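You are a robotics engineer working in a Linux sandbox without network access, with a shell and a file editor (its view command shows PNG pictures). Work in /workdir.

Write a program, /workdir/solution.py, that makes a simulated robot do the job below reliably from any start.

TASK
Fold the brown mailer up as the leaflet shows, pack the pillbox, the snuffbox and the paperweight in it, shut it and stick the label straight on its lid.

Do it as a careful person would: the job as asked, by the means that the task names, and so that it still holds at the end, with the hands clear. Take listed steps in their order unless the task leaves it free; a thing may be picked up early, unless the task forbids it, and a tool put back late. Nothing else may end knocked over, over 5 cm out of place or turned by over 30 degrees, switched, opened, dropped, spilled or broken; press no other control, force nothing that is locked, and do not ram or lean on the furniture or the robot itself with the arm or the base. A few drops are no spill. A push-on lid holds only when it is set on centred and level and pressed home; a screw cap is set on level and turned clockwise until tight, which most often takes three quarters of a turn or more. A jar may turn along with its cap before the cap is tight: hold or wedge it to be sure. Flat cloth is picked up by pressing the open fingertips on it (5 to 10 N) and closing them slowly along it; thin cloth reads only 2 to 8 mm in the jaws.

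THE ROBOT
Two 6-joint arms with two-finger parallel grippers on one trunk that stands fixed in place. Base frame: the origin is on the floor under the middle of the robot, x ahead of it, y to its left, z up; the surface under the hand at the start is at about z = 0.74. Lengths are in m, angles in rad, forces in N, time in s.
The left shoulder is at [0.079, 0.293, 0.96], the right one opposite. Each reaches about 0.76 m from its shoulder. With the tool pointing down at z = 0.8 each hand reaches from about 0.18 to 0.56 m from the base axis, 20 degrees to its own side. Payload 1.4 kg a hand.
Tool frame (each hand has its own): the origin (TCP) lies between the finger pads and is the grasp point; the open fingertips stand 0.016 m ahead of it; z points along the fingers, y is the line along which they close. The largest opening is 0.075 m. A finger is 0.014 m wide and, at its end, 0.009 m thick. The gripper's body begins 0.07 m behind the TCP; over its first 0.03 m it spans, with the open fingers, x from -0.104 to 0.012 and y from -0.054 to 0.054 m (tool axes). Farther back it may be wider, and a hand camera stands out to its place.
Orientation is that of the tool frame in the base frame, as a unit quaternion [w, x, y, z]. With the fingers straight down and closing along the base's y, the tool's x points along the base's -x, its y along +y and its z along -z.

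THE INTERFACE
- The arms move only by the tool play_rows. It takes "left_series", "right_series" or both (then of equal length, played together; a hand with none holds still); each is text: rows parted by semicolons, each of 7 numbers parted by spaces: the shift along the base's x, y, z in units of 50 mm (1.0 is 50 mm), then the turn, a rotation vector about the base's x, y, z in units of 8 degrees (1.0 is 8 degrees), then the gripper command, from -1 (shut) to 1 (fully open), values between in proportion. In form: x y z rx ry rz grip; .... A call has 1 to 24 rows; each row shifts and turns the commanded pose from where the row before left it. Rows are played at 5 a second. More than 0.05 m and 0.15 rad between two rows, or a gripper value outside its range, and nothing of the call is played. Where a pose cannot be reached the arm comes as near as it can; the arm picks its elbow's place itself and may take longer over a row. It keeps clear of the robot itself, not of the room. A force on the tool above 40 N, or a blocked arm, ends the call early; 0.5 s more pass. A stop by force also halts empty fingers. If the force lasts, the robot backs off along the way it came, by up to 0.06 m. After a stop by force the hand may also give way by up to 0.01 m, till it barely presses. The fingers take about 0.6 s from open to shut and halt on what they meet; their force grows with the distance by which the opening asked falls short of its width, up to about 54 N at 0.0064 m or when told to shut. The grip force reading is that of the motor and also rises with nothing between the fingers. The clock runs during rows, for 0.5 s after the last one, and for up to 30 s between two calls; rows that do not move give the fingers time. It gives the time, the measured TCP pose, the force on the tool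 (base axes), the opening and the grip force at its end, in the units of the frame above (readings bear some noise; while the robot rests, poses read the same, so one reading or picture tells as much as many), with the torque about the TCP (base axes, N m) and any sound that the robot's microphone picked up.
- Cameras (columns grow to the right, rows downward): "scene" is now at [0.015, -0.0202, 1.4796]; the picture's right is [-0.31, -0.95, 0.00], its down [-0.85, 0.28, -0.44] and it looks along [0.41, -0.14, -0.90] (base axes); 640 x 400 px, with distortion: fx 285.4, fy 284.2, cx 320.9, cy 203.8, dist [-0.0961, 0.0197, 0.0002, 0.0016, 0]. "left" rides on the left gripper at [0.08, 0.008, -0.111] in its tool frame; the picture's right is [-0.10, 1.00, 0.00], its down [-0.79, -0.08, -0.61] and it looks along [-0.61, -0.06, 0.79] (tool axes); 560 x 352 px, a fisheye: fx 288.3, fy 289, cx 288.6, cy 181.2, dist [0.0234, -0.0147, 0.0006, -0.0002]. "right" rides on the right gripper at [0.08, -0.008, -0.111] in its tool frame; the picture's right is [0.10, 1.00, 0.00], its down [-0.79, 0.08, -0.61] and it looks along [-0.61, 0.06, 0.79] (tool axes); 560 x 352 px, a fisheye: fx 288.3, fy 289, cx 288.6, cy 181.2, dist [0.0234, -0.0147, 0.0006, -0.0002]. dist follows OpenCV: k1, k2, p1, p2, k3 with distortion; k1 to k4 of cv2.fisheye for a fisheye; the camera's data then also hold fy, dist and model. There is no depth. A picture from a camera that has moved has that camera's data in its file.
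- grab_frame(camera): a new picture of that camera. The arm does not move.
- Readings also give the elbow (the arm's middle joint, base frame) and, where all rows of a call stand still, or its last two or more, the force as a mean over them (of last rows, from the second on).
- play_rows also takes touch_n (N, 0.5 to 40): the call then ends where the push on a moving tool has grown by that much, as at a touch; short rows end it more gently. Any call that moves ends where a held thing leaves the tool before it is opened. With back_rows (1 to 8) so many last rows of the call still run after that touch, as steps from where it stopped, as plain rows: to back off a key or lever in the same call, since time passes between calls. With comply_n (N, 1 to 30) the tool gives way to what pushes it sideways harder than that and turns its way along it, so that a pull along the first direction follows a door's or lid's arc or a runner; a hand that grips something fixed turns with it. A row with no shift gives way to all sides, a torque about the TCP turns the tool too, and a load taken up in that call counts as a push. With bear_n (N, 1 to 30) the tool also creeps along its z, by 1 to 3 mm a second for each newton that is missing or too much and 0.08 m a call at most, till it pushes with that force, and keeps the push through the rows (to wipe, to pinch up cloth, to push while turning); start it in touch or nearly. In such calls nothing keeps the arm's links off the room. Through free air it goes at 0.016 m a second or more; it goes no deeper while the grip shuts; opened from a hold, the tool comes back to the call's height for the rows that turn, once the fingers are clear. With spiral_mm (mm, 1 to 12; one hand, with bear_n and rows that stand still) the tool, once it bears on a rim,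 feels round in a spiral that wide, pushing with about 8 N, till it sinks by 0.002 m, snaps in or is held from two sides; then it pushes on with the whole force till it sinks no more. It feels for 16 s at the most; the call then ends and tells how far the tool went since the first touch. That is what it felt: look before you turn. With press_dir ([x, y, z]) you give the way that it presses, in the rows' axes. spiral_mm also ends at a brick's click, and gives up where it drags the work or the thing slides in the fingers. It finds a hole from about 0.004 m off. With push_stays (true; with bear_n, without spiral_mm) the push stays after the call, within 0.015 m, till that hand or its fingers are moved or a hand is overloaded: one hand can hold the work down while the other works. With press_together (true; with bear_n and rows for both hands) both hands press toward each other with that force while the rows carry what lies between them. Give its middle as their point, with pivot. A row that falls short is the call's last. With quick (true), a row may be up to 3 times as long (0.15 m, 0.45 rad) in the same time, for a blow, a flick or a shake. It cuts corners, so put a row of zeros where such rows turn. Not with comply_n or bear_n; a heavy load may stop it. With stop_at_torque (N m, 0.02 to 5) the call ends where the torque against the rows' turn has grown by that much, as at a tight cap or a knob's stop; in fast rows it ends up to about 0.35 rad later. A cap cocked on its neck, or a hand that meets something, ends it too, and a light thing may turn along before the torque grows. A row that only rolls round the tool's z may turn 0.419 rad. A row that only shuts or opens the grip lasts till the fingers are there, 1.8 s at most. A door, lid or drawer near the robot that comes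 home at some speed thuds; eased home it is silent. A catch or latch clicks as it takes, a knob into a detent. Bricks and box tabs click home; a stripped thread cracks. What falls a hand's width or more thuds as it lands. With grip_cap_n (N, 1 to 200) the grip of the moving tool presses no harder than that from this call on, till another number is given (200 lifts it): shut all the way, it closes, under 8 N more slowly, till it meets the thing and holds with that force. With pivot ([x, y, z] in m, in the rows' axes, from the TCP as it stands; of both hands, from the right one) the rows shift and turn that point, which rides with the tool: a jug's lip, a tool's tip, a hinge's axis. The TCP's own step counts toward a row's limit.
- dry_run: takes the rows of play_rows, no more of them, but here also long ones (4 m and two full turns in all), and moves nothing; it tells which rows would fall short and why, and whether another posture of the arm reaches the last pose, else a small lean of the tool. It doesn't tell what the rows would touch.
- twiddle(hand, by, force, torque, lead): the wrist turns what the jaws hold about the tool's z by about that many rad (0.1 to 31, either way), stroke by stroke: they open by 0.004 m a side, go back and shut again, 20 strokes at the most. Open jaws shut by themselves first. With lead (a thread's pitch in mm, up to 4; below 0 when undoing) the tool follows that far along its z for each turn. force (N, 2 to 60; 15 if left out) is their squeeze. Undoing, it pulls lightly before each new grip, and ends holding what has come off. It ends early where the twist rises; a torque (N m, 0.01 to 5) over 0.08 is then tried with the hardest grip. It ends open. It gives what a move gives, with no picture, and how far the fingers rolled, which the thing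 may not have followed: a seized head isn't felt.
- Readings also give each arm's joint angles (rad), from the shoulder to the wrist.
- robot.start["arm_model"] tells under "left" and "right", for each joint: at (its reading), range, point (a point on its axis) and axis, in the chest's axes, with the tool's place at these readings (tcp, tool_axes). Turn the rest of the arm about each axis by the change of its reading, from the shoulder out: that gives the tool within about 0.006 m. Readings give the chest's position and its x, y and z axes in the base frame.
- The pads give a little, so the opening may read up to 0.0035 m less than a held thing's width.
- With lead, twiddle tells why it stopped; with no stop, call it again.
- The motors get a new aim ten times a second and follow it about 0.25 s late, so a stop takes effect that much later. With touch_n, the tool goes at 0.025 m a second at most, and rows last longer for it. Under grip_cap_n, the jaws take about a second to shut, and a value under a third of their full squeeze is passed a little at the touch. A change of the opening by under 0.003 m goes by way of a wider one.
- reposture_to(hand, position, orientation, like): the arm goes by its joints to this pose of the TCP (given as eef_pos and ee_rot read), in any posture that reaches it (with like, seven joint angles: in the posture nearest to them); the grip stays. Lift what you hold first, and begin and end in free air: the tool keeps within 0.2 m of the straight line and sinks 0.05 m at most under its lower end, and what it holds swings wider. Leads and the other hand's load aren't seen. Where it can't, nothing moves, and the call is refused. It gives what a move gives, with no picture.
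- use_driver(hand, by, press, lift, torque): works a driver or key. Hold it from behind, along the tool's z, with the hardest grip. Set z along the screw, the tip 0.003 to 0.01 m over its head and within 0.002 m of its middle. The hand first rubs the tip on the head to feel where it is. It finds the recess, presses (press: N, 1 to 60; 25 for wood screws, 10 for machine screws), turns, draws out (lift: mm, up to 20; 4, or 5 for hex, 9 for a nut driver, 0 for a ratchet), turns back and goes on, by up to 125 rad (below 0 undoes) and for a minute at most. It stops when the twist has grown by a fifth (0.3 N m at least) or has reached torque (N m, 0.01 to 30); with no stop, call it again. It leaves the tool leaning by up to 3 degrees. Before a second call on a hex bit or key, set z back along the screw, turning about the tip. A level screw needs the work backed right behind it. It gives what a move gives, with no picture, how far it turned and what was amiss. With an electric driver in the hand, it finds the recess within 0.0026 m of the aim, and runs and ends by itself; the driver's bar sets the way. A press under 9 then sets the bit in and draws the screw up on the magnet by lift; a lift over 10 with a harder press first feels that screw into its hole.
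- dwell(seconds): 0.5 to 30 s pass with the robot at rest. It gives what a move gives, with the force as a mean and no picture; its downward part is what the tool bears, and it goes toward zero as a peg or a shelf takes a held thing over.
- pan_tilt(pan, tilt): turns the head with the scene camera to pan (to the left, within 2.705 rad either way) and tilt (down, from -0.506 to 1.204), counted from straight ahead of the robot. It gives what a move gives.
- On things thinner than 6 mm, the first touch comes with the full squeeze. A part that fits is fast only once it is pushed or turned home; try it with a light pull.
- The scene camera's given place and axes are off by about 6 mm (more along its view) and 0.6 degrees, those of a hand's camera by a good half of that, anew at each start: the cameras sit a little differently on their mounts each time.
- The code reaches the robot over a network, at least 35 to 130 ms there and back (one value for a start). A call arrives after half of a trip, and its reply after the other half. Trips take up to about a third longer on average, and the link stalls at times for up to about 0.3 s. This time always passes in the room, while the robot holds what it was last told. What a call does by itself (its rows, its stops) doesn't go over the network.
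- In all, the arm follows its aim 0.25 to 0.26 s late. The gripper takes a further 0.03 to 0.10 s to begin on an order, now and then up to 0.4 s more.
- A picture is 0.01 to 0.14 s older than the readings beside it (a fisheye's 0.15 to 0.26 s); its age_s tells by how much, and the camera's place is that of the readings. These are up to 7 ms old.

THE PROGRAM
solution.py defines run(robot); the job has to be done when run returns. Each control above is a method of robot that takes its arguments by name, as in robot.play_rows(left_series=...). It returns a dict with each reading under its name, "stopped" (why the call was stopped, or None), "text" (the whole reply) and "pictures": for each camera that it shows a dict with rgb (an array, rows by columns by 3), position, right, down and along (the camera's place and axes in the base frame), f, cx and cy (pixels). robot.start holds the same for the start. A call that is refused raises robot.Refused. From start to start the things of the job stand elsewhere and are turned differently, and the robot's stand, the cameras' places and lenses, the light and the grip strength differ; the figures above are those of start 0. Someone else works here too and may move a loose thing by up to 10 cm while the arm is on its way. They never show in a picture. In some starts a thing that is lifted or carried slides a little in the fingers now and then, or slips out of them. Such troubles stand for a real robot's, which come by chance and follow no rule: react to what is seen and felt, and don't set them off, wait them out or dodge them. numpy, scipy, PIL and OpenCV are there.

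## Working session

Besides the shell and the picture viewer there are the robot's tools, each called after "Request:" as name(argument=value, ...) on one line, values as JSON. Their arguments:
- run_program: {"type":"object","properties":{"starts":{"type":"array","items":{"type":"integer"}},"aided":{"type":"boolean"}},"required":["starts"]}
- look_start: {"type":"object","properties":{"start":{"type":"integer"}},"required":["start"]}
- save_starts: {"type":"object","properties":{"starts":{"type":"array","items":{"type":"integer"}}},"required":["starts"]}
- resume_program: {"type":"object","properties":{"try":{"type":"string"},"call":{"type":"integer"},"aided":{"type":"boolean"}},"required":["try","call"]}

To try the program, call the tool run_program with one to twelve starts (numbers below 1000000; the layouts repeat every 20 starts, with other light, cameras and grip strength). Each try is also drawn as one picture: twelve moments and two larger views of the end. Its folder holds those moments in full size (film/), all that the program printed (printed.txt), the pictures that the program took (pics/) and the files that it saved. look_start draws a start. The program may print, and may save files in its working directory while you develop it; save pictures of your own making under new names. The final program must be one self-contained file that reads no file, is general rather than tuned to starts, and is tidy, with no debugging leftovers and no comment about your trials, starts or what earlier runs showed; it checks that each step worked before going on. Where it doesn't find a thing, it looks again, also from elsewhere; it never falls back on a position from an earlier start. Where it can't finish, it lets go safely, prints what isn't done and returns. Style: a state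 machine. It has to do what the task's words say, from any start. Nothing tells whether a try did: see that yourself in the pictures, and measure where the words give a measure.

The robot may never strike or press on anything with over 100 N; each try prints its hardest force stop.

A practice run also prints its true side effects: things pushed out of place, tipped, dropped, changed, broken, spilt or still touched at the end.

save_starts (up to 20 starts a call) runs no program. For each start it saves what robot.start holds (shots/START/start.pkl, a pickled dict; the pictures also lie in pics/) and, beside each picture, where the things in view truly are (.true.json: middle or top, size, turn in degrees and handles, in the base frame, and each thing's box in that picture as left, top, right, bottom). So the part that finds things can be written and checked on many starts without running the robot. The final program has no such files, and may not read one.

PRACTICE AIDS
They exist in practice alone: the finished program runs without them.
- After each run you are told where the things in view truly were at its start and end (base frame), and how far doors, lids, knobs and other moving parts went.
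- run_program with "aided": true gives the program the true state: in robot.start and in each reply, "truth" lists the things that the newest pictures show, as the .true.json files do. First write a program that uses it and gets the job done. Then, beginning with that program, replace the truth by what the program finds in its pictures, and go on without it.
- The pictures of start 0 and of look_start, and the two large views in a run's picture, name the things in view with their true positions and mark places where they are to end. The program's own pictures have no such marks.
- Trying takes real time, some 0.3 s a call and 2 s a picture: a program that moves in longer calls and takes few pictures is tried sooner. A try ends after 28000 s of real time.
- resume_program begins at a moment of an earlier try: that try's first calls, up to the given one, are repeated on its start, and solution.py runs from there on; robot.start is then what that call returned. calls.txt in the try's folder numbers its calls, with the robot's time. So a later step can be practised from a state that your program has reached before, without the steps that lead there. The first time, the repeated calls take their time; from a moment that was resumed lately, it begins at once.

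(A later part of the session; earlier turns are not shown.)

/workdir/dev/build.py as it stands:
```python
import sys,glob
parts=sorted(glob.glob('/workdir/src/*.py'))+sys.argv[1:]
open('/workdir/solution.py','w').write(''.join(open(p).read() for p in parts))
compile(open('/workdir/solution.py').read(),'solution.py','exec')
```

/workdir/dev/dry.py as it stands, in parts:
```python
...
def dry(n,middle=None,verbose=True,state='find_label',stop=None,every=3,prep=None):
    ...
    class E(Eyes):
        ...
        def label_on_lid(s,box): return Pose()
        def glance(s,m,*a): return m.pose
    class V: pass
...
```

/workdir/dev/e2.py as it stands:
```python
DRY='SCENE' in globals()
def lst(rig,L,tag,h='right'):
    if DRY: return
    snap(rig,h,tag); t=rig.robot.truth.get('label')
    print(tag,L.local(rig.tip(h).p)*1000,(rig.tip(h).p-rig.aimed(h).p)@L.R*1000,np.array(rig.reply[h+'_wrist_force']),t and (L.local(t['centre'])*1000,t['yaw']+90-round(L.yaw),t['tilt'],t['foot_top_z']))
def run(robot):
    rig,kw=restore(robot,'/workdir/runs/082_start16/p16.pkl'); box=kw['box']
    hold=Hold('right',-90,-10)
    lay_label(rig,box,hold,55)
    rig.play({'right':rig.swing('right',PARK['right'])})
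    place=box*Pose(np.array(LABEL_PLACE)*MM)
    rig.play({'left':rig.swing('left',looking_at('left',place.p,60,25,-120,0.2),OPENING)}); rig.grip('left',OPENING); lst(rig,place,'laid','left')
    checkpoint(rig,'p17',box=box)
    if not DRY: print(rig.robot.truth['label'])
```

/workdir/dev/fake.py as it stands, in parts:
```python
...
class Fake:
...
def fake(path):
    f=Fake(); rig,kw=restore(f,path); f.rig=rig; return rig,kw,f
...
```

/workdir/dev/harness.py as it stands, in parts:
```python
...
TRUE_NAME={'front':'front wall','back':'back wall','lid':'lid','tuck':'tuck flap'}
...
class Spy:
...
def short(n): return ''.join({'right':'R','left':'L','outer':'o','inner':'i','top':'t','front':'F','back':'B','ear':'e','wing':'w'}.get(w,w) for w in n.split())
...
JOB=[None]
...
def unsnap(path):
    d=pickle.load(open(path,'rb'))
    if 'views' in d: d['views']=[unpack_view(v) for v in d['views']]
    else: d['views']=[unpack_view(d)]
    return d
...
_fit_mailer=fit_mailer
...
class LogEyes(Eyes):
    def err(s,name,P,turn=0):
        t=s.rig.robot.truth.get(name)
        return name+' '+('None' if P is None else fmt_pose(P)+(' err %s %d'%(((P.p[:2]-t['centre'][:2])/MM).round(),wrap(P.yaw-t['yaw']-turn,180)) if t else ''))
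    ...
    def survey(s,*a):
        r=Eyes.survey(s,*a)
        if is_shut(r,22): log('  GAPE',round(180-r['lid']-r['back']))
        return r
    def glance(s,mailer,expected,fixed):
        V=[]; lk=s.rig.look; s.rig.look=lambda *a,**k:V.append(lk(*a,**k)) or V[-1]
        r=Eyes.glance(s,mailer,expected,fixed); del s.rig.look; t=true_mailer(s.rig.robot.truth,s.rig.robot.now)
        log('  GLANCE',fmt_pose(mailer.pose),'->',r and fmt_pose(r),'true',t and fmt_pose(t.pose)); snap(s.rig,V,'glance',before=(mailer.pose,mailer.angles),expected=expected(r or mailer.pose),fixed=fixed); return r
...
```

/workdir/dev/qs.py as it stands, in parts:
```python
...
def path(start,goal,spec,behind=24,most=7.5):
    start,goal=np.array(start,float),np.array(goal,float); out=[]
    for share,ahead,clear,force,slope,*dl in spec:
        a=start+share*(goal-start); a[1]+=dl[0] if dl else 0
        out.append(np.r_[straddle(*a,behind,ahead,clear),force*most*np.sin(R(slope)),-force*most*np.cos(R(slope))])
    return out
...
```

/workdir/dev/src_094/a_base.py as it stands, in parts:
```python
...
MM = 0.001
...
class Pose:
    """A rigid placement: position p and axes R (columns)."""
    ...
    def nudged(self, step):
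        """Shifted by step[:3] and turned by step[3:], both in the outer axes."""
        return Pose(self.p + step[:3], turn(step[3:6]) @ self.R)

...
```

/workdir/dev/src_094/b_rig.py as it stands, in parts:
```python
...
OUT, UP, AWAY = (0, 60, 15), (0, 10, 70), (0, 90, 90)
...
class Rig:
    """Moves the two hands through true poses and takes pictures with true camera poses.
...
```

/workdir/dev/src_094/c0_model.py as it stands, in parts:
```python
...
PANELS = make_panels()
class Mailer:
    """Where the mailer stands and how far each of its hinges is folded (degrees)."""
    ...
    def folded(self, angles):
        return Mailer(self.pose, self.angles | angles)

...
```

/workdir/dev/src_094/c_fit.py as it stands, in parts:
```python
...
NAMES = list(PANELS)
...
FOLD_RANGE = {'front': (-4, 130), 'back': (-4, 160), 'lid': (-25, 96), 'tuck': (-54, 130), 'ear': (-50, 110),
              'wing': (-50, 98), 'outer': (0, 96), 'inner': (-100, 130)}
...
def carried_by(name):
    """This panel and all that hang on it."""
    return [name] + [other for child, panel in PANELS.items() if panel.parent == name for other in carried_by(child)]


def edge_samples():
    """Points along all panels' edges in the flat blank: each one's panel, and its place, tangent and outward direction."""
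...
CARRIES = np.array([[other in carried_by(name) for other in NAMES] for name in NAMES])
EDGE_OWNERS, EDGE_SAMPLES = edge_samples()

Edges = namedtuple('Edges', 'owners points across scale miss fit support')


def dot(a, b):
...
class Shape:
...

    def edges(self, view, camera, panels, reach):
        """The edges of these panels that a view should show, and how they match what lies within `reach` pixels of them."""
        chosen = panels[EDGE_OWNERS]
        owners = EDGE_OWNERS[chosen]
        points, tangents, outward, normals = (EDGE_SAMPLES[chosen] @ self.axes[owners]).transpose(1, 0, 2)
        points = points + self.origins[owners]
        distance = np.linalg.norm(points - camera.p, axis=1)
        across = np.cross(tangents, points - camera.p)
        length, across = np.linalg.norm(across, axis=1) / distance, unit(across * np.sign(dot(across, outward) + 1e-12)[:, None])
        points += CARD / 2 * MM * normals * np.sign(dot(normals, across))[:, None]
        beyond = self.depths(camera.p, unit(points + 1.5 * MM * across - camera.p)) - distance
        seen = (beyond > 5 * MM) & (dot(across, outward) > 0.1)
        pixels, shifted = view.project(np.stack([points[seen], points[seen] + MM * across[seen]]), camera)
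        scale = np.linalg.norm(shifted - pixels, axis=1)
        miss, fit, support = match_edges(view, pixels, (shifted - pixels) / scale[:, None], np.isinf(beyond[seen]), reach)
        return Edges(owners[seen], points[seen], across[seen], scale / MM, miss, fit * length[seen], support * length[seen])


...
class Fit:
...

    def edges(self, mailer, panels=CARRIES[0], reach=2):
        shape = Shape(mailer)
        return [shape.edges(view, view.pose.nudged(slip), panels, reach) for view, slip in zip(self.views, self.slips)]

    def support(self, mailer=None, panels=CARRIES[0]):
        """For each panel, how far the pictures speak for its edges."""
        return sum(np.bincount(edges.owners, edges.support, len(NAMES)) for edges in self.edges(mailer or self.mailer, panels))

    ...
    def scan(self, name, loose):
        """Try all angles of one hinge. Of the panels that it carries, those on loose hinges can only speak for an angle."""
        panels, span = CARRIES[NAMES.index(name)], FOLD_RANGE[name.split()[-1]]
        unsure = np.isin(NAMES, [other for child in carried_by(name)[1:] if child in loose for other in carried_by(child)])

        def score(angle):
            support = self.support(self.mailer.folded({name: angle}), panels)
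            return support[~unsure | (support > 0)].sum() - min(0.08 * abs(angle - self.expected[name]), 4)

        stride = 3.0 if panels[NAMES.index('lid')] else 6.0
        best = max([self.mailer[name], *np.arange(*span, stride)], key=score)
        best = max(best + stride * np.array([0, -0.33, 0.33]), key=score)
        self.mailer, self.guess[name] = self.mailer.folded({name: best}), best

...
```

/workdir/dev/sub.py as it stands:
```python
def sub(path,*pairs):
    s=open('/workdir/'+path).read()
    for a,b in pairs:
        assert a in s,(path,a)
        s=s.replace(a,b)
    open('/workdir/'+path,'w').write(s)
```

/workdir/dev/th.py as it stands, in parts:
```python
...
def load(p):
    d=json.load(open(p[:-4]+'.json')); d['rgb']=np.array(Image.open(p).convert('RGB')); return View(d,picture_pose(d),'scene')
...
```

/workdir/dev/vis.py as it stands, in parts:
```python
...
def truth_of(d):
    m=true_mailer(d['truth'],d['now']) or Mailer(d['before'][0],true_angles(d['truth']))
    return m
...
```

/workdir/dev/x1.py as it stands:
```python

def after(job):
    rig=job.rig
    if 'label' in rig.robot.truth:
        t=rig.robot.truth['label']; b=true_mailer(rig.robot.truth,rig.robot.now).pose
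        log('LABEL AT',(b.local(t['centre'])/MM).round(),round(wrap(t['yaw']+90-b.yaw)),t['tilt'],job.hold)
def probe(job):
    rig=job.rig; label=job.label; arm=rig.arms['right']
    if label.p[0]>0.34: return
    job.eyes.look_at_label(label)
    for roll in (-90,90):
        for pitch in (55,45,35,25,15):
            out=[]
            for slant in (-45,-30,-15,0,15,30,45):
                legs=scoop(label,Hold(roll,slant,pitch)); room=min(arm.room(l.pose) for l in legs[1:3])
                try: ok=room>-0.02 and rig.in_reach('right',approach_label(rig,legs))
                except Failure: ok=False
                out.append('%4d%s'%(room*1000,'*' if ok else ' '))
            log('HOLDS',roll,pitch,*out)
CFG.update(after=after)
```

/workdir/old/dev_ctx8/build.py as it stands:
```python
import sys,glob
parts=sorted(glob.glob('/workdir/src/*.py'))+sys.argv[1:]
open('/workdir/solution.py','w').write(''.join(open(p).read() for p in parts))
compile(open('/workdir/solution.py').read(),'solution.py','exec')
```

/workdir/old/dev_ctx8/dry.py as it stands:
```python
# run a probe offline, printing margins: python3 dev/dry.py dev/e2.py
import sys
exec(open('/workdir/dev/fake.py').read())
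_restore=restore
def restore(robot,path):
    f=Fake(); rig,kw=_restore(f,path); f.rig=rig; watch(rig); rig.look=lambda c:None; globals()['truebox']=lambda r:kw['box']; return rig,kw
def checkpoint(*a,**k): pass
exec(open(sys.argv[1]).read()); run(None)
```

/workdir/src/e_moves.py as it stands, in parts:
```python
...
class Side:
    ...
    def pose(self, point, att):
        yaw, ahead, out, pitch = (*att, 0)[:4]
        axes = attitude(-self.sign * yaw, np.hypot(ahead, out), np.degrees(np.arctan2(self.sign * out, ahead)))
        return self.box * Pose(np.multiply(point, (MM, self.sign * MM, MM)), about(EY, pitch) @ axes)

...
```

View /workdir/v/a.png

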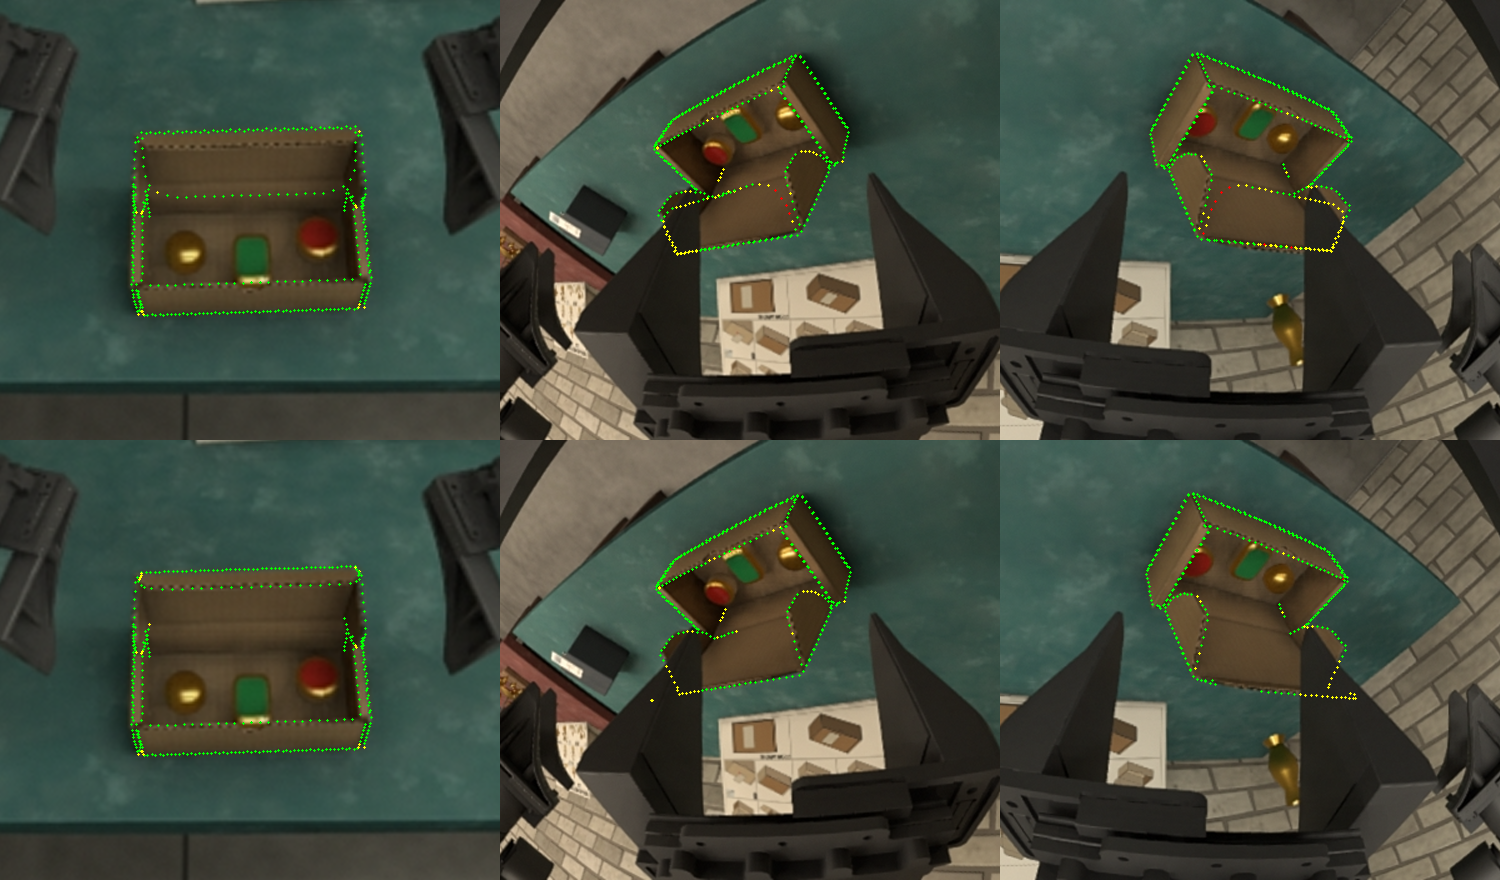

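```bash
cd /workdir; cat dev/ev.py; cat dev/off.py; sed -n 1,67p src/c0_model.py; ls runs/09[2-4]_*/snap*survey.pkl | wc -l
```

```text
exec(open('/workdir/dev/vis.py').read())
import multiprocessing as mp
cv2.setNumThreads(1)
def chain(fs):
    last=[None]; return [one(f,last) for f in fs]
def one(f,last):
    d=unsnap(f); t=truth_of(d); old=Mailer(*d['before']); before=last[0] or old
    ex={k:(before[k] if v==old[k] and v!=0 else v) for k,v in d['expected'].items()}
    t0=time.process_time(); m,q=fit_mailer(d["views"],before,ex,d.get("fixed",{})); dt=time.process_time()-t0; last[0]=m
    s=t.pose.step_to(m.pose); err={}
    for n in NAMES[1:]:
        if TRUE_NAME[n] in d['now'] and not n.endswith('top'):
            e=m[n]-t[n]
            if n.endswith('inner'): e+=m[n[:-5]+'top']-t[n[:-5]+'top']
            err[n]=e
    return f,s[0]*1000,s[1]*1000,np.degrees(s[5]),err,q,dt,t.angles,m.angles,ex
def tag(f): return f.split('/')[-2].replace('_start','/')+':'+f.split('/')[-1][5:9]
if __name__=='__main__':
    fs=sorted(glob.glob('/workdir/runs/%s/snap*survey.pkl'%(sys.argv[1]))); by={}
    for f in fs: by.setdefault(f.split('/')[-2],[]).append(f)
    with mp.Pool(2) as p: R=sum(p.map(chain,list(by.values())[::int(sys.argv[2])],1),[])
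    pickle.dump(R,open('/tmp/ev.pkl','wb'))
    A=np.array([r[1:4]+r[5:7] for r in R]); np.set_printoptions(precision=1)
    print(len(R),'x y yaw q dt pct 2/50/98\n',np.percentile(A,[2,50,98],axis=0).T.round(1).tolist())
    for kind in ('front','back','lid','tuck','front ear','back ear','wing','outer','inner'):
        e=[v for r in R for n,v in r[4].items() if n.replace('left ','').replace('right ','')==kind]
        if e: print(kind,np.percentile(e,[2,16,50,84,98]).round(1),end='; ')
    print(); k=0
    for r in R:
        bad={n:v for n,v in r[4].items() if abs(v)>(5 if n in('front','back','lid') else 9)}
        if bad or np.hypot(r[1],r[2])>3.5 or abs(r[3])>1.3:
            k+=1
            if k<int(sys.argv[3]): print(tag(r[0]),'%.0f %.0f %.1f q%d'%(r[1],r[2],r[3],r[5]),' '.join('%s %d/%d'%(short(n),r[8][n],r[7][n]) for n in bad))
    print('bad',k)
# offline: load src + harness, and a start
import glob,pickle,sys
exec(''.join(open(p).read() for p in sorted(glob.glob('/workdir/src/*.py'))+['/workdir/dev/harness.py']))
CFG['log']='/tmp/log.txt'
def panel_poses(box,a): return Mailer(box,a).panel_poses()
def start(n): return pickle.load(open('/workdir/shots/%d/start.pkl'%n,'rb'))
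import json
def things(n):
    d=json.load(open('/workdir/shots/%d/pics/000_scene.true.json'%n))
    if not isinstance(d,list): d=[v for v in d.values() if isinstance(v,list) and v and isinstance(v[0],dict)][0]
    return {t['name']:t for t in d}


# -------------------------------------------------------------- the mailer

# The mailer's frame lies under the middle of its floor: u towards the lid, v to the left, z up.
CARD = 2.8
WALL_U, LID_U, TUCK_U = 51.5, 106.1, 206.1
EAR_V, WING_V, OUTER_V, TOP_V, INNER_V, TIP_V = 94.9, 87.0, 98.4, 153.3, 160.1, 213.9
LID_LENGTH, LID_HEIGHT = TUCK_U - LID_U, LID_U - WALL_U + CARD / 2

Panel = namedtuple('Panel', 'parent hinge axis outline')


def make_panels():
    """Each panel as it lies in the flat blank (mm); a positive angle folds it up."""
    def mirrored(half):
        return half + [(u, -v) for u, v in half[::-1]]

    panels = {
        'floor': (None, (0, 0), EX, mirrored([(WALL_U, OUTER_V), (-WALL_U, OUTER_V)])),
        'front': ('floor', (-WALL_U, 0), EY, mirrored([(-WALL_U, EAR_V), (-106.7, EAR_V)])),
        'back': ('floor', (WALL_U, 0), -EY, mirrored([(LID_U, EAR_V), (WALL_U, EAR_V)])),
        'lid': ('back', (LID_U, 0), -EY, mirrored([(TUCK_U, WING_V), (LID_U, WING_V)])),
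        'tuck': ('lid', (TUCK_U, 0), -EY, mirrored([(256.2, 61), (250, 77), (235, 82.9), (TUCK_U, 82.9)]))}
    ear = [(104.5, EAR_V), (103.6, 118.7), (88.6, 142.9), (55, 142.9), (55, EAR_V)]
    sided = {
        'front ear': ('front', EAR_V, [(-u, v) for u, v in ear[::-1]]),
        'back ear': ('back', EAR_V, ear),
        'wing': ('lid', WING_V, [(200, WING_V), (184.5, 133.6), (152.3, 133.6), (132.4, 121.2), (116, 105), (108.5, WING_V)]),
        'outer': ('floor', OUTER_V, [(52.9, OUTER_V), (52.9, TOP_V), (-52.9, TOP_V), (-52.9, OUTER_V)]),
        'top': ('outer', TOP_V, [(49, TOP_V), (49, INNER_V), (-49, INNER_V), (-49, TOP_V)]),
        'inner': ('top', INNER_V, [(48.9, INNER_V), (46.3, TIP_V), (-46.3, TIP_V), (-48.9, INNER_V)])}
    for hand, side in SIDE.items():
        for name, (parent, hinge, outline) in sided.items():
            parent = f'{hand} {parent}' if parent in sided else parent
            panels[f'{hand} {name}'] = (parent, (0, side * hinge), side * EX, [(u, side * v) for u, v in outline[::side]])
    return {name: Panel(parent, np.r_[hinge, CARD / 2] * MM, axis, np.c_[outline, [CARD / 2] * len(outline)] * MM)
            for name, (parent, hinge, axis, outline) in panels.items()}


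PANELS = make_panels()


class Mailer:
    """Where the mailer stands and how far each of its hinges is folded (degrees)."""

    def __init__(self, pose, angles=()):
        self.pose = pose
        self.angles = dict.fromkeys(PANELS, 0.0) | dict(angles)

    def __getitem__(self, name):
        return self.angles[name]

    def folded(self, angles):
        return Mailer(self.pose, self.angles | angles)

    def side(self, hand):
        return Side(self.pose, hand)

    def panel_poses(self):
        """For each panel, the placement that takes it from the flat blank to where it is."""
        poses = {None: self.pose}
        for name, panel in PANELS.items():
            R = about(panel.axis, self[name])
            poses[name] = poses[panel.parent] * Pose(panel.hinge - R @ panel.hinge, R)
        del poses[None]
        return poses
914
```

```bash
cd /workdir; cat > /tmp/e.py <<'EOF'
import sys; sys.path.insert(0,'/workdir/dev')
from sub import sub
sub('src/c_fit.py',
("""EDGE_OWNERS, EDGE_SAMPLES = edge_samples()
""","""EDGE_OWNERS, EDGE_SAMPLES = edge_samples()
ALL_EDGES = CARRIES[0, EDGE_OWNERS]
MOVED_EDGES = {name: CARRIES[k, EDGE_OWNERS] & (np.linalg.norm(np.cross(EDGE_SAMPLES[:, 0] - panel.hinge, panel.axis), axis=1) > MM)
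               for k, (name, panel) in enumerate(PANELS.items())}
"""),
("""    def edges(self, view, camera, panels, reach):
        \"\"\"The edges of these panels that a view should show, and how they match what lies within `reach` pixels of them.\"\"\"
        chosen = panels[EDGE_OWNERS]
""","""    def edges(self, view, camera, chosen, reach):
        \"\"\"Those of the chosen edge points that a view should show, and how they match what lies within `reach` pixels of them.\"\"\"
"""),
("def edges(self, mailer, panels=CARRIES[0], reach=2):","def edges(self, mailer, chosen=ALL_EDGES, reach=2):"),
("view.pose.nudged(slip), panels, reach)","view.pose.nudged(slip), chosen, reach)"),
("def support(self, mailer=None, panels=CARRIES[0]):","def support(self, mailer=None, chosen=ALL_EDGES):"),
("self.edges(mailer or self.mailer, panels))","self.edges(mailer or self.mailer, chosen))"),
("        panels, span = CARRIES[NAMES.index(name)], FOLD_RANGE[name.split()[-1]]\n",""),
("self.mailer.folded({name: angle}), panels)","self.mailer.folded({name: angle}), MOVED_EDGES[name])"),
("stride = 3.0 if panels[NAMES.index('lid')] else 6.0","stride = 3.0 if 'lid' in carried_by(name) else 6.0"),
("np.arange(*span, stride)","np.arange(*FOLD_RANGE[name.split()[-1]], stride)"))
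EOF
python3 /tmp/e.py; cat > dev/ev2.py <<'EOF'
# ev2.py GLOB FILTER OUT : refit saved surveys, each from its own stored prior
exec(open('/workdir/dev/vis.py').read())
import multiprocessing as mp
cv2.setNumThreads(1)
def tag(f): return f.split('/')[-2].replace('_start','/')+':'+f.split('/')[-1][5:9]
def one(f):
    d=pickle.load(open(f,'rb'))
    if sys.argv[2]!='all' and not any(k in d['expected'] and d['expected'][k]>0 for k in sys.argv[2].split(',')): return None
    d=unsnap(f); t=truth_of(d); t0=time.process_time()
    m,q=_fit_mailer(d['views'],Mailer(*d['before']),d['expected'],d['fixed']); err={}
    for n in NAMES[1:]:
        if TRUE_NAME[n] in d['now'] and not n.endswith('top') and n not in d['fixed']:
            e=m[n]-t[n]
            if n.endswith('inner'): e+=m[n[:-5]+'top']-t[n[:-5]+'top']
            err[n]=e
    return tag(f),err,q,time.process_time()-t0,t.angles,m.angles
if __name__=='__main__':
    with mp.Pool(2) as p: R=[r for r in p.map(one,sorted(glob.glob('/workdir/runs/%s/snap*survey.pkl'%sys.argv[1])),4) if r]
    pickle.dump(R,open(sys.argv[3],'wb')); k=0
    for r in R:
        bad={n:v for n,v in r[1].items() if abs(v)>(6 if n in('front','back','lid') else 10)}
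        if bad: k+=1; print(r[0],'q%d'%r[2],' '.join('%s %d/%d'%(short(n),r[5][n],r[4][n]) for n in bad))
    print('bad',k,'of',len(R),'cpu %.1f'%np.mean([r[3] for r in R]))
EOF
timeout 560 python3 dev/ev2.py '09[2-4]_*' tuck /tmp/a.pkl
```

```text
092/107:0472 q375 lid 83/91
092/109:0483 q291 lid -6/22
092/94:0465 q355 lid 83/91
092/96:0465 q366 lid 82/91
092/98:0448 q363 lid 83/91
093/133:0463 q362 lid 86/94
bad 6 of 64 cpu 2.8
```

```bash
cd /workdir; sed -i "s/def glance(s,m,\*a): return m.pose/def glance(s,m,*a): s.rig.fly({'left':watch_pose(m.pose,'left')},OPENING); return m.pose/" dev/dry.py; (timeout 500 python3 dev/dry.py 3 > /tmp/d3.txt 2>&1 &  timeout 500 python3 dev/dry.py 9 > /tmp/d9.txt 2>&1; wait); cat /tmp/d3.txt /tmp/d9.txt | cut -c1-170
```

```text
  pick pillbox [456. 249. 740.] Grasp(yaw=-15, lean=30, width=0.04)
  pick snuffbox [718. 213. 740.] Grasp(yaw=-47.0, lean=45, width=0.034)
clear_table/pick:4                     l.table 5()
clear_table/pick:5                     l.table 5()
  pick paperweight [605. 156. 740.] Grasp(yaw=-15, lean=30, width=0.038)
    detour fold_ears press_over right 11 13
    detour fold_ears press_over left 11 13
    detour fold_sides fly right 6 8
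    detour fold_sides fly left 6 8
  pick pillbox [470. 325. 740.] Grasp(yaw=-15, lean=35, width=0.04)
  pick paperweight [545. 325. 740.] Grasp(yaw=-30, lean=35, width=0.038)
  pick snuffbox [395. 325. 740.] Grasp(yaw=-15.0, lean=29, width=0.034)
fold_wings/fold_wing:14                l.lim 6(j4) real 11(cam)
    detour fold_tuck fly right 14 16
    detour shut_lid hold_down left 11 13
shut_lid/hold_down:7                   l.card 0(tip/front)
stick_label/hold_down:7                l.card -3(tip/lid)
layout 3 middle 0.000 Hold(roll=-90, slant=0, pitch=55) []
  pick snuffbox [359. 376. 740.] Grasp(yaw=-74.0, lean=30, width=0.034)
  pick paperweight [433. 281. 740.] Grasp(yaw=-15, lean=30, width=0.038)
  pick pillbox [632. 274. 740.] Grasp(yaw=-15, lean=30, width=0.04)
    detour raise_back_wall fly right 15 17
    detour fold_ears press_over right 11 13
fold_sides/hold_down:7                 l.card -2(link)
fold_sides/leave_floor:2               l.card -2(link)
    detour fold_sides fly right 6 8
  pick pillbox [545.  457.5 740. ] Grasp(yaw=-15, lean=35, width=0.04)
  pick paperweight [395.  457.5 740. ] Grasp(yaw=-15, lean=35, width=0.038)
  pick snuffbox [470.  457.5 740. ] Grasp(yaw=-15.0, lean=29, width=0.034)
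    detour fold_tuck fly right 14 16
    detour shut_lid hold_down left 11 13
shut_lid/hold_down:7                   l.card 0(tip/front)
stick_label/hold_down:7                l.card -3(tip/lid)
layout 9 middle 0.132 Hold(roll=90, slant=0, pitch=55) []
```

```bash
cd /workdir; cat > /tmp/t.py <<'EOF'
exec(open('/workdir/dev/fake.py').read())
import os; os.chdir('/tmp')
f=Fake(); sp=Spy(f); rig=Rig(sp); f.rig=rig
d=unsnap(sorted(glob.glob('/workdir/runs/093_start137/snap*glance.pkl'))[1]); sp.truth=d['truth']; sp.now=d['now']
class R2(Rig):
    def look(s,c,steady=False): return d['views'][c=='left']
rig.__class__=R2; JOB[0]=type('J',(),{})()
e=LogEyes(rig); print(e.glance(Mailer(*d['before']),lambda b:d['expected'],d['fixed']).p, bool(Pose()))
WELL_SEEN=1e9; print(e.glance(Mailer(*d['before']),lambda b:d['expected'],d['fixed']))
EOF
python3 /tmp/t.py; cat /tmp/log.txt; python3 dev/build.py dev/harness.py dev/x1.py
```

```text
[ 0.4 -0.   0.7] True
None
  GLANCE (395.6 -0.5 1.7) -> (387.3 -7.0 0.9) true (390.3 -4.3 0.9)
  GLANCE (395.6 -0.5 1.7) -> None true (390.3 -4.3 0.9)
```

Request:
run_program(starts=[140,141,142,143,145,148,149,151,152,153,158,159], aided=true)

```text
start 140: the program ran to its end; ended at 1066 s after 523 calls; force stops 2, the hardest at 40 N; side effects: none; picture: runs/095_start140/film.png
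truly, at the start (base frame, m): brown mailer middle [0.33, -0.073, 0.741], turned -83.0 degrees; pillbox middle [0.241, 0.11, 0.751], turned -53.0 degrees; brown mailer inside top [0.333, -0.073, 0.743], turned -83.0 degrees; snuffbox middle [0.573, 0.23, 0.751], turned 42.0 degrees; paperweight middle [0.346, 0.192, 0.751], turned 153.0 degrees; label middle [0.425, -0.435, 0.815], turned -109.0 degrees; brown mailer right outer wall middle [0.344, -0.198, 0.741], turned to -0.0 degrees (shut 90.0, open 0.0); brown mailer right front ear middle [0.266, -0.199, 0.741], turned to -0.0 degrees (shut 90.0, open 0.0); brown mailer front wall middle [0.251, -0.082, 0.742], turned to 0.0 degrees (shut 90.0, open 0.0); brown mailer right wall top middle [0.348, -0.229, 0.741], turned to -0.0 degrees (shut 90.0, open 0.0); brown mailer right back ear middle [0.42, -0.181, 0.741], turned to 0.0 degrees (shut 90.0, open 0.0); brown mailer back wall middle [0.408, -0.064, 0.741], turned to 0.0 degrees (shut 90.0, open 0.0); brown mailer right inner wall middle [0.351, -0.259, 0.741], turned to -0.0 degrees (shut 90.0, open 0.0); brown mailer left inner wall middle [0.308, 0.113, 0.742], turned to 0.0 degrees (shut 90.0, open 0.0); brown mailer left wall top middle [0.311, 0.083, 0.741], turned to -0.0 degrees (shut 90.0, open 0.0); brown mailer left outer wall middle [0.315, 0.052, 0.741], turned to -0.0 degrees (shut 90.0, open 0.0)
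truly, at the end (base frame, m): label middle [0.422, -0.02, 0.796], turned -60.0 degrees; label feeder middle [0.468, -0.45, 0.777], turned -109.0 degrees; brown mailer left wall top middle [0.361, 0.082, 0.797], turned to 81.9 degrees (shut 90.0, open 0.0); brown mailer left outer wall middle [0.36, 0.085, 0.769], turned to 89.5 degrees (shut 90.0, open 0.0); brown mailer left inner wall middle [0.363, 0.079, 0.771], turned to 97.3 degrees (shut 90.0, open 0.0); brown mailer left lid wing middle [0.366, 0.076, 0.774], turned to 88.9 degrees (shut 90.0, open 0.0); brown mailer right wall top middle [0.456, -0.083, 0.797], turned to 82.3 degrees (shut 90.0, open 0.0); brown mailer right outer wall middle [0.458, -0.086, 0.769], turned to 89.5 degrees (shut 90.0, open 0.0); brown mailer right inner wall middle [0.454, -0.08, 0.771], turned to 96.9 degrees (shut 90.0, open 0.0)
truly, parts that move: brown mailer right outer wall turns from 90 (shut) to 0 (open) degrees: -0 at the start, -0 to 90.5 on the way, 89.5 at the end; brown mailer right front ear turns from 90 (shut) to 0 (open) degrees: -0 at the start, -27.8 to 152 on the way, 89.4 at the end; brown mailer front wall turns from 90 (shut) to 0 (open) degrees: 0 at the start, 0 to 148.4 on the way, 89 at the end; brown mailer right wall top turns from 90 (shut) to 0 (open) degrees: -0 at the start, -0.5 to 99.3 on the way, 82.3 at the end; brown mailer right back ear turns from 90 (shut) to 0 (open) degrees: 0 at the start, -54.9 to 156.1 on the way, 89.4 at the end; brown mailer back wall turns from 90 (shut) to 0 (open) degrees: 0 at the start, 0 to 153.9 on the way, 91.4 at the end; brown mailer right inner wall turns from 90 (shut) to 0 (open) degrees: -0 at the start, -0 to 110.8 on the way, 96.9 at the end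; brown mailer left inner wall turns from 90 (shut) to 0 (open) degrees: 0 at the start, 0 to 108.8 on the way, 97.3 at the end
end t=1065 cpu=103 F=89 B=91 lid=91 tuck=88 Lw=89 Rw=89 | (408.7 -0.5 29.8)

start 141: the program ran to its end; ended at 1073 s after 516 calls; force stops 2, the hardest at 40 N; side effects: none; picture: runs/095_start141/film.png
truly, at the start (base frame, m): brown mailer middle [0.332, 0.015, 0.741], turned -101.0 degrees; pillbox middle [0.419, 0.37, 0.751], turned -180.0 degrees; brown mailer inside top [0.336, 0.014, 0.743], turned -101.0 degrees; snuffbox middle [0.407, 0.28, 0.751], turned 41.0 degrees; paperweight middle [0.547, 0.294, 0.751], turned 164.0 degrees; label middle [0.478, -0.236, 0.815], turned -115.0 degrees; brown mailer front wall middle [0.254, 0.03, 0.741], turned to 0.0 degrees (shut 90.0, open 0.0); brown mailer right front ear middle [0.234, -0.086, 0.741], turned to -0.0 degrees (shut 90.0, open 0.0); brown mailer right outer wall middle [0.308, -0.109, 0.741], turned to -0.0 degrees (shut 90.0, open 0.0); brown mailer left inner wall middle [0.366, 0.199, 0.741], turned to -0.0 degrees (shut 90.0, open 0.0); brown mailer right wall top middle [0.303, -0.139, 0.741], turned to -0.0 degrees (shut 90.0, open 0.0); brown mailer back wall middle [0.41, 0.0, 0.741], turned to -0.0 degrees (shut 90.0, open 0.0); brown mailer left wall top middle [0.361, 0.169, 0.741], turned to -0.0 degrees (shut 90.0, open 0.0); brown mailer right back ear middle [0.386, -0.115, 0.741], turned to 0.0 degrees (shut 90.0, open 0.0); brown mailer right inner wall middle [0.297, -0.169, 0.741], turned to 0.0 degrees (shut 90.0, open 0.0); brown mailer left front ear middle [0.277, 0.145, 0.741], turned to -0.0 degrees (shut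 90.0, open 0.0)
truly, at the end (base frame, m): label middle [0.437, -0.026, 0.796], turned -61.0 degrees; label feeder middle [0.519, -0.256, 0.777], turned -115.0 degrees; brown mailer left wall top middle [0.366, 0.082, 0.797], turned to 80.3 degrees (shut 90.0, open 0.0); brown mailer left outer wall middle [0.364, 0.085, 0.769], turned to 89.6 degrees (shut 90.0, open 0.0); brown mailer left inner wall middle [0.368, 0.079, 0.771], turned to 98.8 degrees (shut 90.0, open 0.0); brown mailer left lid wing middle [0.37, 0.076, 0.774], turned to 88.9 degrees (shut 90.0, open 0.0); brown mailer right wall top middle [0.462, -0.082, 0.797], turned to 82.3 degrees (shut 90.0, open 0.0); brown mailer right outer wall middle [0.464, -0.085, 0.769], turned to 89.5 degrees (shut 90.0, open 0.0); brown mailer right inner wall middle [0.46, -0.079, 0.771], turned to 96.9 degrees (shut 90.0, open 0.0); brown mailer front wall middle [0.369, -0.026, 0.769], turned to 89.0 degrees (shut 90.0, open 0.0)
truly, parts that move: brown mailer front wall turns from 90 (shut) to 0 (open) degrees: 0 at the start, 0 to 146.3 on the way, 89 at the end; brown mailer right front ear turns from 90 (shut) to 0 (open) degrees: -0 at the start, -22.4 to 147.8 on the way, 89.4 at the end; brown mailer right outer wall turns from 90 (shut) to 0 (open) degrees: -0 at the start, -0 to 90.5 on the way, 89.5 at the end; brown mailer left inner wall turns from 90 (shut) to 0 (open) degrees: -0 at the start, -0 to 110.7 on the way, 98.8 at the end; brown mailer right wall top turns from 90 (shut) to 0 (open) degrees: -0 at the start, -0.6 to 99.2 on the way, 82.3 at the end; brown mailer back wall turns from 90 (shut) to 0 (open) degrees: -0 at the start, -0 to 149.9 on the way, 91.4 at the end; brown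 mailer left wall top turns from 90 (shut) to 0 (open) degrees: -0 at the start, -0.9 to 99.3 on the way, 80.3 at the end; brown mailer right back ear turns from 90 (shut) to 0 (open) degrees: 0 at the start, -39.9 to 152.5 on the way, 89.4 at the end
end t=1073 cpu=99 F=89 B=91 lid=91 tuck=88 Lw=89 Rw=89 | (414.0 0.1 30.3)

start 142: the program ran to its end; ended at 1085 s after 552 calls; force stops 1, the hardest at 40 N; side effects: none; picture: runs/095_start142/film.png
truly, at the start (base frame, m): brown mailer middle [0.262, -0.159, 0.741], turned -86.0 degrees; pillbox middle [0.466, 0.242, 0.751], turned 96.0 degrees; brown mailer inside top [0.266, -0.158, 0.743], turned -86.0 degrees; snuffbox middle [0.224, 0.207, 0.751], turned 72.0 degrees; paperweight middle [0.438, 0.104, 0.751], turned -84.0 degrees; label middle [0.438, -0.447, 0.815], turned -83.0 degrees; brown mailer left inner wall middle [0.25, 0.028, 0.741], turned to -0.0 degrees (shut 90.0, open 0.0); brown mailer left wall top middle [0.252, -0.002, 0.741], turned to -0.0 degrees (shut 90.0, open 0.0); brown mailer left back ear middle [0.332, -0.037, 0.741], turned to 0.0 degrees (shut 90.0, open 0.0); brown mailer left outer wall middle [0.254, -0.033, 0.741], turned to -0.0 degrees (shut 90.0, open 0.0); brown mailer left lid wing middle [0.412, -0.042, 0.741], turned to 0.0 degrees (shut 90.0, open 0.0); brown mailer back wall middle [0.341, -0.154, 0.741], turned to -0.0 degrees (shut 90.0, open 0.0); brown mailer left front ear middle [0.177, -0.047, 0.741], turned to -0.0 degrees (shut 90.0, open 0.0); brown mailer front wall middle [0.184, -0.164, 0.741], turned to 0.0 degrees (shut 90.0, open 0.0); brown mailer right back ear middle [0.347, -0.271, 0.741], turned to 0.0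 degrees (shut 90.0, open 0.0); brown mailer lid middle [0.419, -0.149, 0.741], turned to -0.0 degrees (shut 90.0, open 0.0)
truly, at the end (base frame, m): label middle [0.423, -0.012, 0.796], turned -60.0 degrees; label feeder middle [0.483, -0.442, 0.777], turned -83.0 degrees; brown mailer left wall top middle [0.361, 0.091, 0.797], turned to 85.0 degrees (shut 90.0, open 0.0); brown mailer left outer wall middle [0.359, 0.094, 0.769], turned to 89.5 degrees (shut 90.0, open 0.0); brown mailer left inner wall middle [0.363, 0.088, 0.77], turned to 94.2 degrees (shut 90.0, open 0.0); brown mailer left lid wing middle [0.365, 0.085, 0.774], turned to 88.9 degrees (shut 90.0, open 0.0); brown mailer right wall top middle [0.455, -0.075, 0.797], turned to 85.5 degrees (shut 90.0, open 0.0); brown mailer right outer wall middle [0.456, -0.077, 0.769], turned to 89.5 degrees (shut 90.0, open 0.0); brown mailer right inner wall middle [0.453, -0.071, 0.77], turned to 93.7 degrees (shut 90.0, open 0.0)
truly, parts that move: brown mailer left inner wall turns from 90 (shut) to 0 (open) degrees: -0 at the start, -0 to 110.4 on the way, 94.2 at the end; brown mailer left wall top turns from 90 (shut) to 0 (open) degrees: -0 at the start, -0.9 to 99.5 on the way, 85 at the end; brown mailer left back ear turns from 90 (shut) to 0 (open) degrees: 0 at the start, -45.7 to 149.6 on the way, 89.4 at the end; brown mailer left outer wall turns from 90 (shut) to 0 (open) degrees: -0 at the start, -0.1 to 90.6 on the way, 89.5 at the end; brown mailer left lid wing turns from 90 (shut) to 0 (open) degrees: 0 at the start, -0.4 to 143.9 on the way, 88.9 at the end; brown mailer back wall turns from 90 (shut) to 0 (open) degrees: -0 at the start, -0 to 151 on the way, 91.4 at the end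; brown mailer left front ear turns from 90 (shut) to 0 (open) degrees: -0 at the start, -26.3 to 155.6 on the way, 89.4 at the end; brown mailer front wall turns from 90 (shut) to 0 (open) degrees: 0 at the start, 0 to 147.6 on the way, 89 at the end
end t=1085 cpu=106 F=89 B=91 lid=91 tuck=88 Lw=89 Rw=89 | (407.8 8.3 29.5)

start 143: the program ran to its end; ended at 1053 s after 517 calls; force stops 3, the hardest at 40 N; side effects: none; picture: runs/095_start143/film.png
truly, at the start (base frame, m): brown mailer middle [0.41, -0.106, 0.741], turned -65.0 degrees; pillbox middle [0.456, 0.249, 0.751], turned -122.0 degrees; brown mailer inside top [0.414, -0.104, 0.743], turned -65.0 degrees; snuffbox middle [0.718, 0.213, 0.751], turned 43.0 degrees; paperweight middle [0.605, 0.156, 0.751], turned -146.0 degrees; label middle [0.408, -0.481, 0.815], turned -69.0 degrees; brown mailer front wall middle [0.338, -0.139, 0.741], turned to 0.0 degrees (shut 90.0, open 0.0); brown mailer right front ear middle [0.388, -0.245, 0.741], turned to -0.0 degrees (shut 90.0, open 0.0); brown mailer right outer wall middle [0.463, -0.221, 0.741], turned to -0.0 degrees (shut 90.0, open 0.0); brown mailer right wall top middle [0.475, -0.249, 0.741], turned to -0.0 degrees (shut 90.0, open 0.0); brown mailer right inner wall middle [0.488, -0.276, 0.741], turned to 0.0 degrees (shut 90.0, open 0.0); brown mailer left front ear middle [0.291, -0.032, 0.741], turned to -0.0 degrees (shut 90.0, open 0.0); brown mailer back wall middle [0.482, -0.073, 0.741], turned to -0.0 degrees (shut 90.0, open 0.0); brown mailer right back ear middle [0.53, -0.18, 0.741], turned to 0.0 degrees (shut 90.0, open 0.0); brown mailer left outer wall middle [0.357, 0.008, 0.741], turned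 to -0.0 degrees (shut 90.0, open 0.0); brown mailer left wall top middle [0.345, 0.037, 0.741], turned to -0.0 degrees (shut 90.0, open 0.0)
truly, at the end (base frame, m): label middle [0.437, -0.004, 0.796], turned -59.0 degrees; label feeder middle [0.451, -0.465, 0.777], turned -69.0 degrees; brown mailer left wall top middle [0.371, 0.098, 0.797], turned to 79.4 degrees (shut 90.0, open 0.0); brown mailer left outer wall middle [0.37, 0.101, 0.769], turned to 89.6 degrees (shut 90.0, open 0.0); brown mailer left inner wall middle [0.373, 0.095, 0.771], turned to 99.7 degrees (shut 90.0, open 0.0); brown mailer left lid wing middle [0.376, 0.092, 0.774], turned to 88.9 degrees (shut 90.0, open 0.0); brown mailer right wall top middle [0.466, -0.067, 0.797], turned to 78.4 degrees (shut 90.0, open 0.0); brown mailer right outer wall middle [0.468, -0.07, 0.769], turned to 89.6 degrees (shut 90.0, open 0.0); brown mailer right inner wall middle [0.464, -0.064, 0.771], turned to 100.7 degrees (shut 90.0, open 0.0)
truly, parts that move: brown mailer front wall turns from 90 (shut) to 0 (open) degrees: 0 at the start, 0 to 146.6 on the way, 89 at the end; brown mailer right front ear turns from 90 (shut) to 0 (open) degrees: -0 at the start, -23.4 to 151.5 on the way, 89.4 at the end; brown mailer right outer wall turns from 90 (shut) to 0 (open) degrees: -0 at the start, -0 to 90.5 on the way, 89.6 at the end; brown mailer right wall top turns from 90 (shut) to 0 (open) degrees: -0 at the start, -0.5 to 86.2 on the way, 78.4 at the end; brown mailer right inner wall turns from 90 (shut) to 0 (open) degrees: 0 at the start, 0 to 111.2 on the way, 100.7 at the end; brown mailer left front ear turns from 90 (shut) to 0 (open) degrees: -0 at the start, -23.4 to 152.2 on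 the way, 89.4 at the end; brown mailer back wall turns from 90 (shut) to 0 (open) degrees: -0 at the start, -0 to 142.4 on the way, 91.4 at the end; brown mailer right back ear turns from 90 (shut) to 0 (open) degrees: 0 at the start, -13.1 to 146.3 on the way, 89.4 at the end
end t=1052 cpu=104 F=89 B=91 lid=91 tuck=88 Lw=89 Rw=89 | (418.7 15.5 29.8)

start 145: the program ran to its end; ended at 1255 s after 640 calls; force stops 1, the hardest at 40 N; side effects: none; picture: runs/095_start145/film.png
truly, at the start (base frame, m): brown mailer middle [0.257, -0.151, 0.741], turned -115.0 degrees; pillbox middle [0.526, 0.141, 0.751], turned 35.0 degrees; brown mailer inside top [0.26, -0.153, 0.743], turned -115.0 degrees; snuffbox middle [0.26, 0.148, 0.751], turned 128.0 degrees; paperweight middle [0.482, 0.062, 0.751], turned 169.0 degrees; label middle [0.345, -0.448, 0.815], turned -75.0 degrees; brown mailer right back ear middle [0.278, -0.29, 0.741], turned to 0.0 degrees (shut 90.0, open 0.0); brown mailer back wall middle [0.329, -0.184, 0.741], turned to -0.0 degrees (shut 90.0, open 0.0); brown mailer right lid wing middle [0.354, -0.314, 0.741], turned to 0.0 degrees (shut 90.0, open 0.0); brown mailer right outer wall middle [0.204, -0.265, 0.741], turned to -0.0 degrees (shut 90.0, open 0.0); brown mailer lid middle [0.399, -0.217, 0.741], turned to -0.0 degrees (shut 90.0, open 0.0); brown mailer right wall top middle [0.191, -0.293, 0.741], turned to -0.0 degrees (shut 90.0, open 0.0); brown mailer right inner wall middle [0.178, -0.32, 0.741], turned to 0.0 degrees (shut 90.0, open 0.0); brown mailer tuck flap middle [0.466, -0.248, 0.741], turned to -0.0 degrees (shut 90.0, open 0.0); label feeder middle [0.389, -0.436, 0.777], turned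 -75.0 degrees; brown mailer right front ear middle [0.137, -0.225, 0.741], turned to -0.0 degrees (shut 90.0, open 0.0)
truly, at the end (base frame, m): label middle [0.431, -0.027, 0.796], turned -60.0 degrees; label feeder middle [0.389, -0.436, 0.777], turned -75.0 degrees; brown mailer left wall top middle [0.37, 0.077, 0.797], turned to 85.9 degrees (shut 90.0, open 0.0); brown mailer left outer wall middle [0.368, 0.08, 0.769], turned to 89.5 degrees (shut 90.0, open 0.0); brown mailer left inner wall middle [0.372, 0.074, 0.77], turned to 93.3 degrees (shut 90.0, open 0.0); brown mailer left lid wing middle [0.375, 0.071, 0.774], turned to 88.9 degrees (shut 90.0, open 0.0); brown mailer right wall top middle [0.462, -0.09, 0.797], turned to 74.5 degrees (shut 90.0, open 0.0); brown mailer right outer wall middle [0.463, -0.093, 0.769], turned to 89.7 degrees (shut 90.0, open 0.0); brown mailer right inner wall middle [0.46, -0.087, 0.772], turned to 104.5 degrees (shut 90.0, open 0.0)
truly, parts that move: brown mailer right back ear turns from 90 (shut) to 0 (open) degrees: 0 at the start, -48.5 to 148.3 on the way, 89.5 at the end; brown mailer back wall turns from 90 (shut) to 0 (open) degrees: -0 at the start, -0 to 144.1 on the way, 91 at the end; brown mailer right lid wing turns from 90 (shut) to 0 (open) degrees: 0 at the start, -1 to 143.8 on the way, 88.9 at the end; brown mailer right outer wall turns from 90 (shut) to 0 (open) degrees: -0 at the start, -0 to 90.5 on the way, 89.7 at the end; brown mailer lid turns from 90 (shut) to 0 (open) degrees: -0 at the start, -1.9 to 93.4 on the way, 91.7 at the end; brown mailer right wall top turns from 90 (shut) to 0 (open) degrees: -0 at the start, -0.5 to 80 on the way, 74.5 at the end; brown mailer right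 inner wall turns from 90 (shut) to 0 (open) degrees: 0 at the start, 0 to 112.5 on the way, 104.5 at the end; brown mailer tuck flap turns from 90 (shut) to 0 (open) degrees: -0 at the start, -15.8 to 121.1 on the way, 87.8 at the end
end t=1255 cpu=123 F=90 B=91 lid=92 tuck=88 Lw=89 Rw=89 | (415.8 -6.5 28.8)

start 148: the program ran to its end; ended at 1039 s after 507 calls; force stops 2, the hardest at 40 N; side effects: none; picture: runs/095_start148/film.png
truly, at the start (base frame, m): brown mailer middle [0.278, -0.121, 0.741], turned -88.0 degrees; pillbox middle [0.503, 0.223, 0.751], turned 82.0 degrees; brown mailer inside top [0.282, -0.121, 0.743], turned -88.0 degrees; snuffbox middle [0.347, 0.216, 0.751], turned 85.0 degrees; paperweight middle [0.428, 0.123, 0.751], turned 178.0 degrees; label middle [0.48, -0.33, 0.815], turned -111.0 degrees; brown mailer left inner wall middle [0.273, 0.066, 0.741], turned to 0.0 degrees (shut 90.0, open 0.0); brown mailer back wall middle [0.357, -0.119, 0.741], turned to -0.0 degrees (shut 90.0, open 0.0); brown mailer right back ear middle [0.359, -0.236, 0.741], turned to 0.0 degrees (shut 90.0, open 0.0); brown mailer left wall top middle [0.274, 0.036, 0.741], turned to -0.0 degrees (shut 90.0, open 0.0); brown mailer right lid wing middle [0.438, -0.223, 0.741], turned to 0.0 degrees (shut 90.0, open 0.0); brown mailer right outer wall middle [0.282, -0.247, 0.741], turned to -0.0 degrees (shut 90.0, open 0.0); brown mailer lid middle [0.435, -0.117, 0.741], turned to -0.0 degrees (shut 90.0, open 0.0); brown mailer left outer wall middle [0.275, 0.005, 0.741], turned to -0.0 degrees (shut 90.0, open 0.0); brown mailer left back ear middle [0.353, -0.002, 0.741], turned to 0.0 degrees (shut 90.0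, open 0.0); brown mailer right wall top middle [0.282, -0.278, 0.741], turned to 0.0 degrees (shut 90.0, open 0.0)
truly, at the end (base frame, m): label middle [0.429, -0.021, 0.796], turned -60.0 degrees; label feeder middle [0.523, -0.346, 0.777], turned -111.0 degrees; brown mailer left wall top middle [0.365, 0.082, 0.797], turned to 82.3 degrees (shut 90.0, open 0.0); brown mailer left outer wall middle [0.364, 0.085, 0.769], turned to 89.5 degrees (shut 90.0, open 0.0); brown mailer left inner wall middle [0.367, 0.079, 0.771], turned to 96.8 degrees (shut 90.0, open 0.0); brown mailer left lid wing middle [0.37, 0.076, 0.774], turned to 88.9 degrees (shut 90.0, open 0.0); brown mailer right wall top middle [0.46, -0.083, 0.797], turned to 84.5 degrees (shut 90.0, open 0.0); brown mailer right outer wall middle [0.461, -0.086, 0.769], turned to 89.5 degrees (shut 90.0, open 0.0); brown mailer right inner wall middle [0.458, -0.08, 0.77], turned to 94.8 degrees (shut 90.0, open 0.0)
truly, parts that move: brown mailer left inner wall turns from 90 (shut) to 0 (open) degrees: 0 at the start, 0 to 109.7 on the way, 96.8 at the end; brown mailer back wall turns from 90 (shut) to 0 (open) degrees: -0 at the start, -0 to 151.8 on the way, 91.4 at the end; brown mailer right back ear turns from 90 (shut) to 0 (open) degrees: 0 at the start, -47.9 to 152.3 on the way, 89.5 at the end; brown mailer left wall top turns from 90 (shut) to 0 (open) degrees: -0 at the start, -0.9 to 99.3 on the way, 82.3 at the end; brown mailer right lid wing turns from 90 (shut) to 0 (open) degrees: 0 at the start, -0.2 to 144.6 on the way, 88.9 at the end; brown mailer right outer wall turns from 90 (shut) to 0 (open) degrees: -0 at the start, -0 to 90.5 on the way, 89.5 at the end; brown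 mailer lid turns from 90 (shut) to 0 (open) degrees: -0 at the start, -1.8 to 91.6 on the way, 91.2 at the end; brown mailer left outer wall turns from 90 (shut) to 0 (open) degrees: -0 at the start, -0.1 to 90.5 on the way, 89.5 at the end
end t=1038 cpu=101 F=89 B=91 lid=91 tuck=88 Lw=89 Rw=89 | (412.5 -0.5 29.8)

start 149: the program ran to its end; ended at 1184 s after 557 calls; force stops 0; side effects: none; picture: runs/095_start149/film.png
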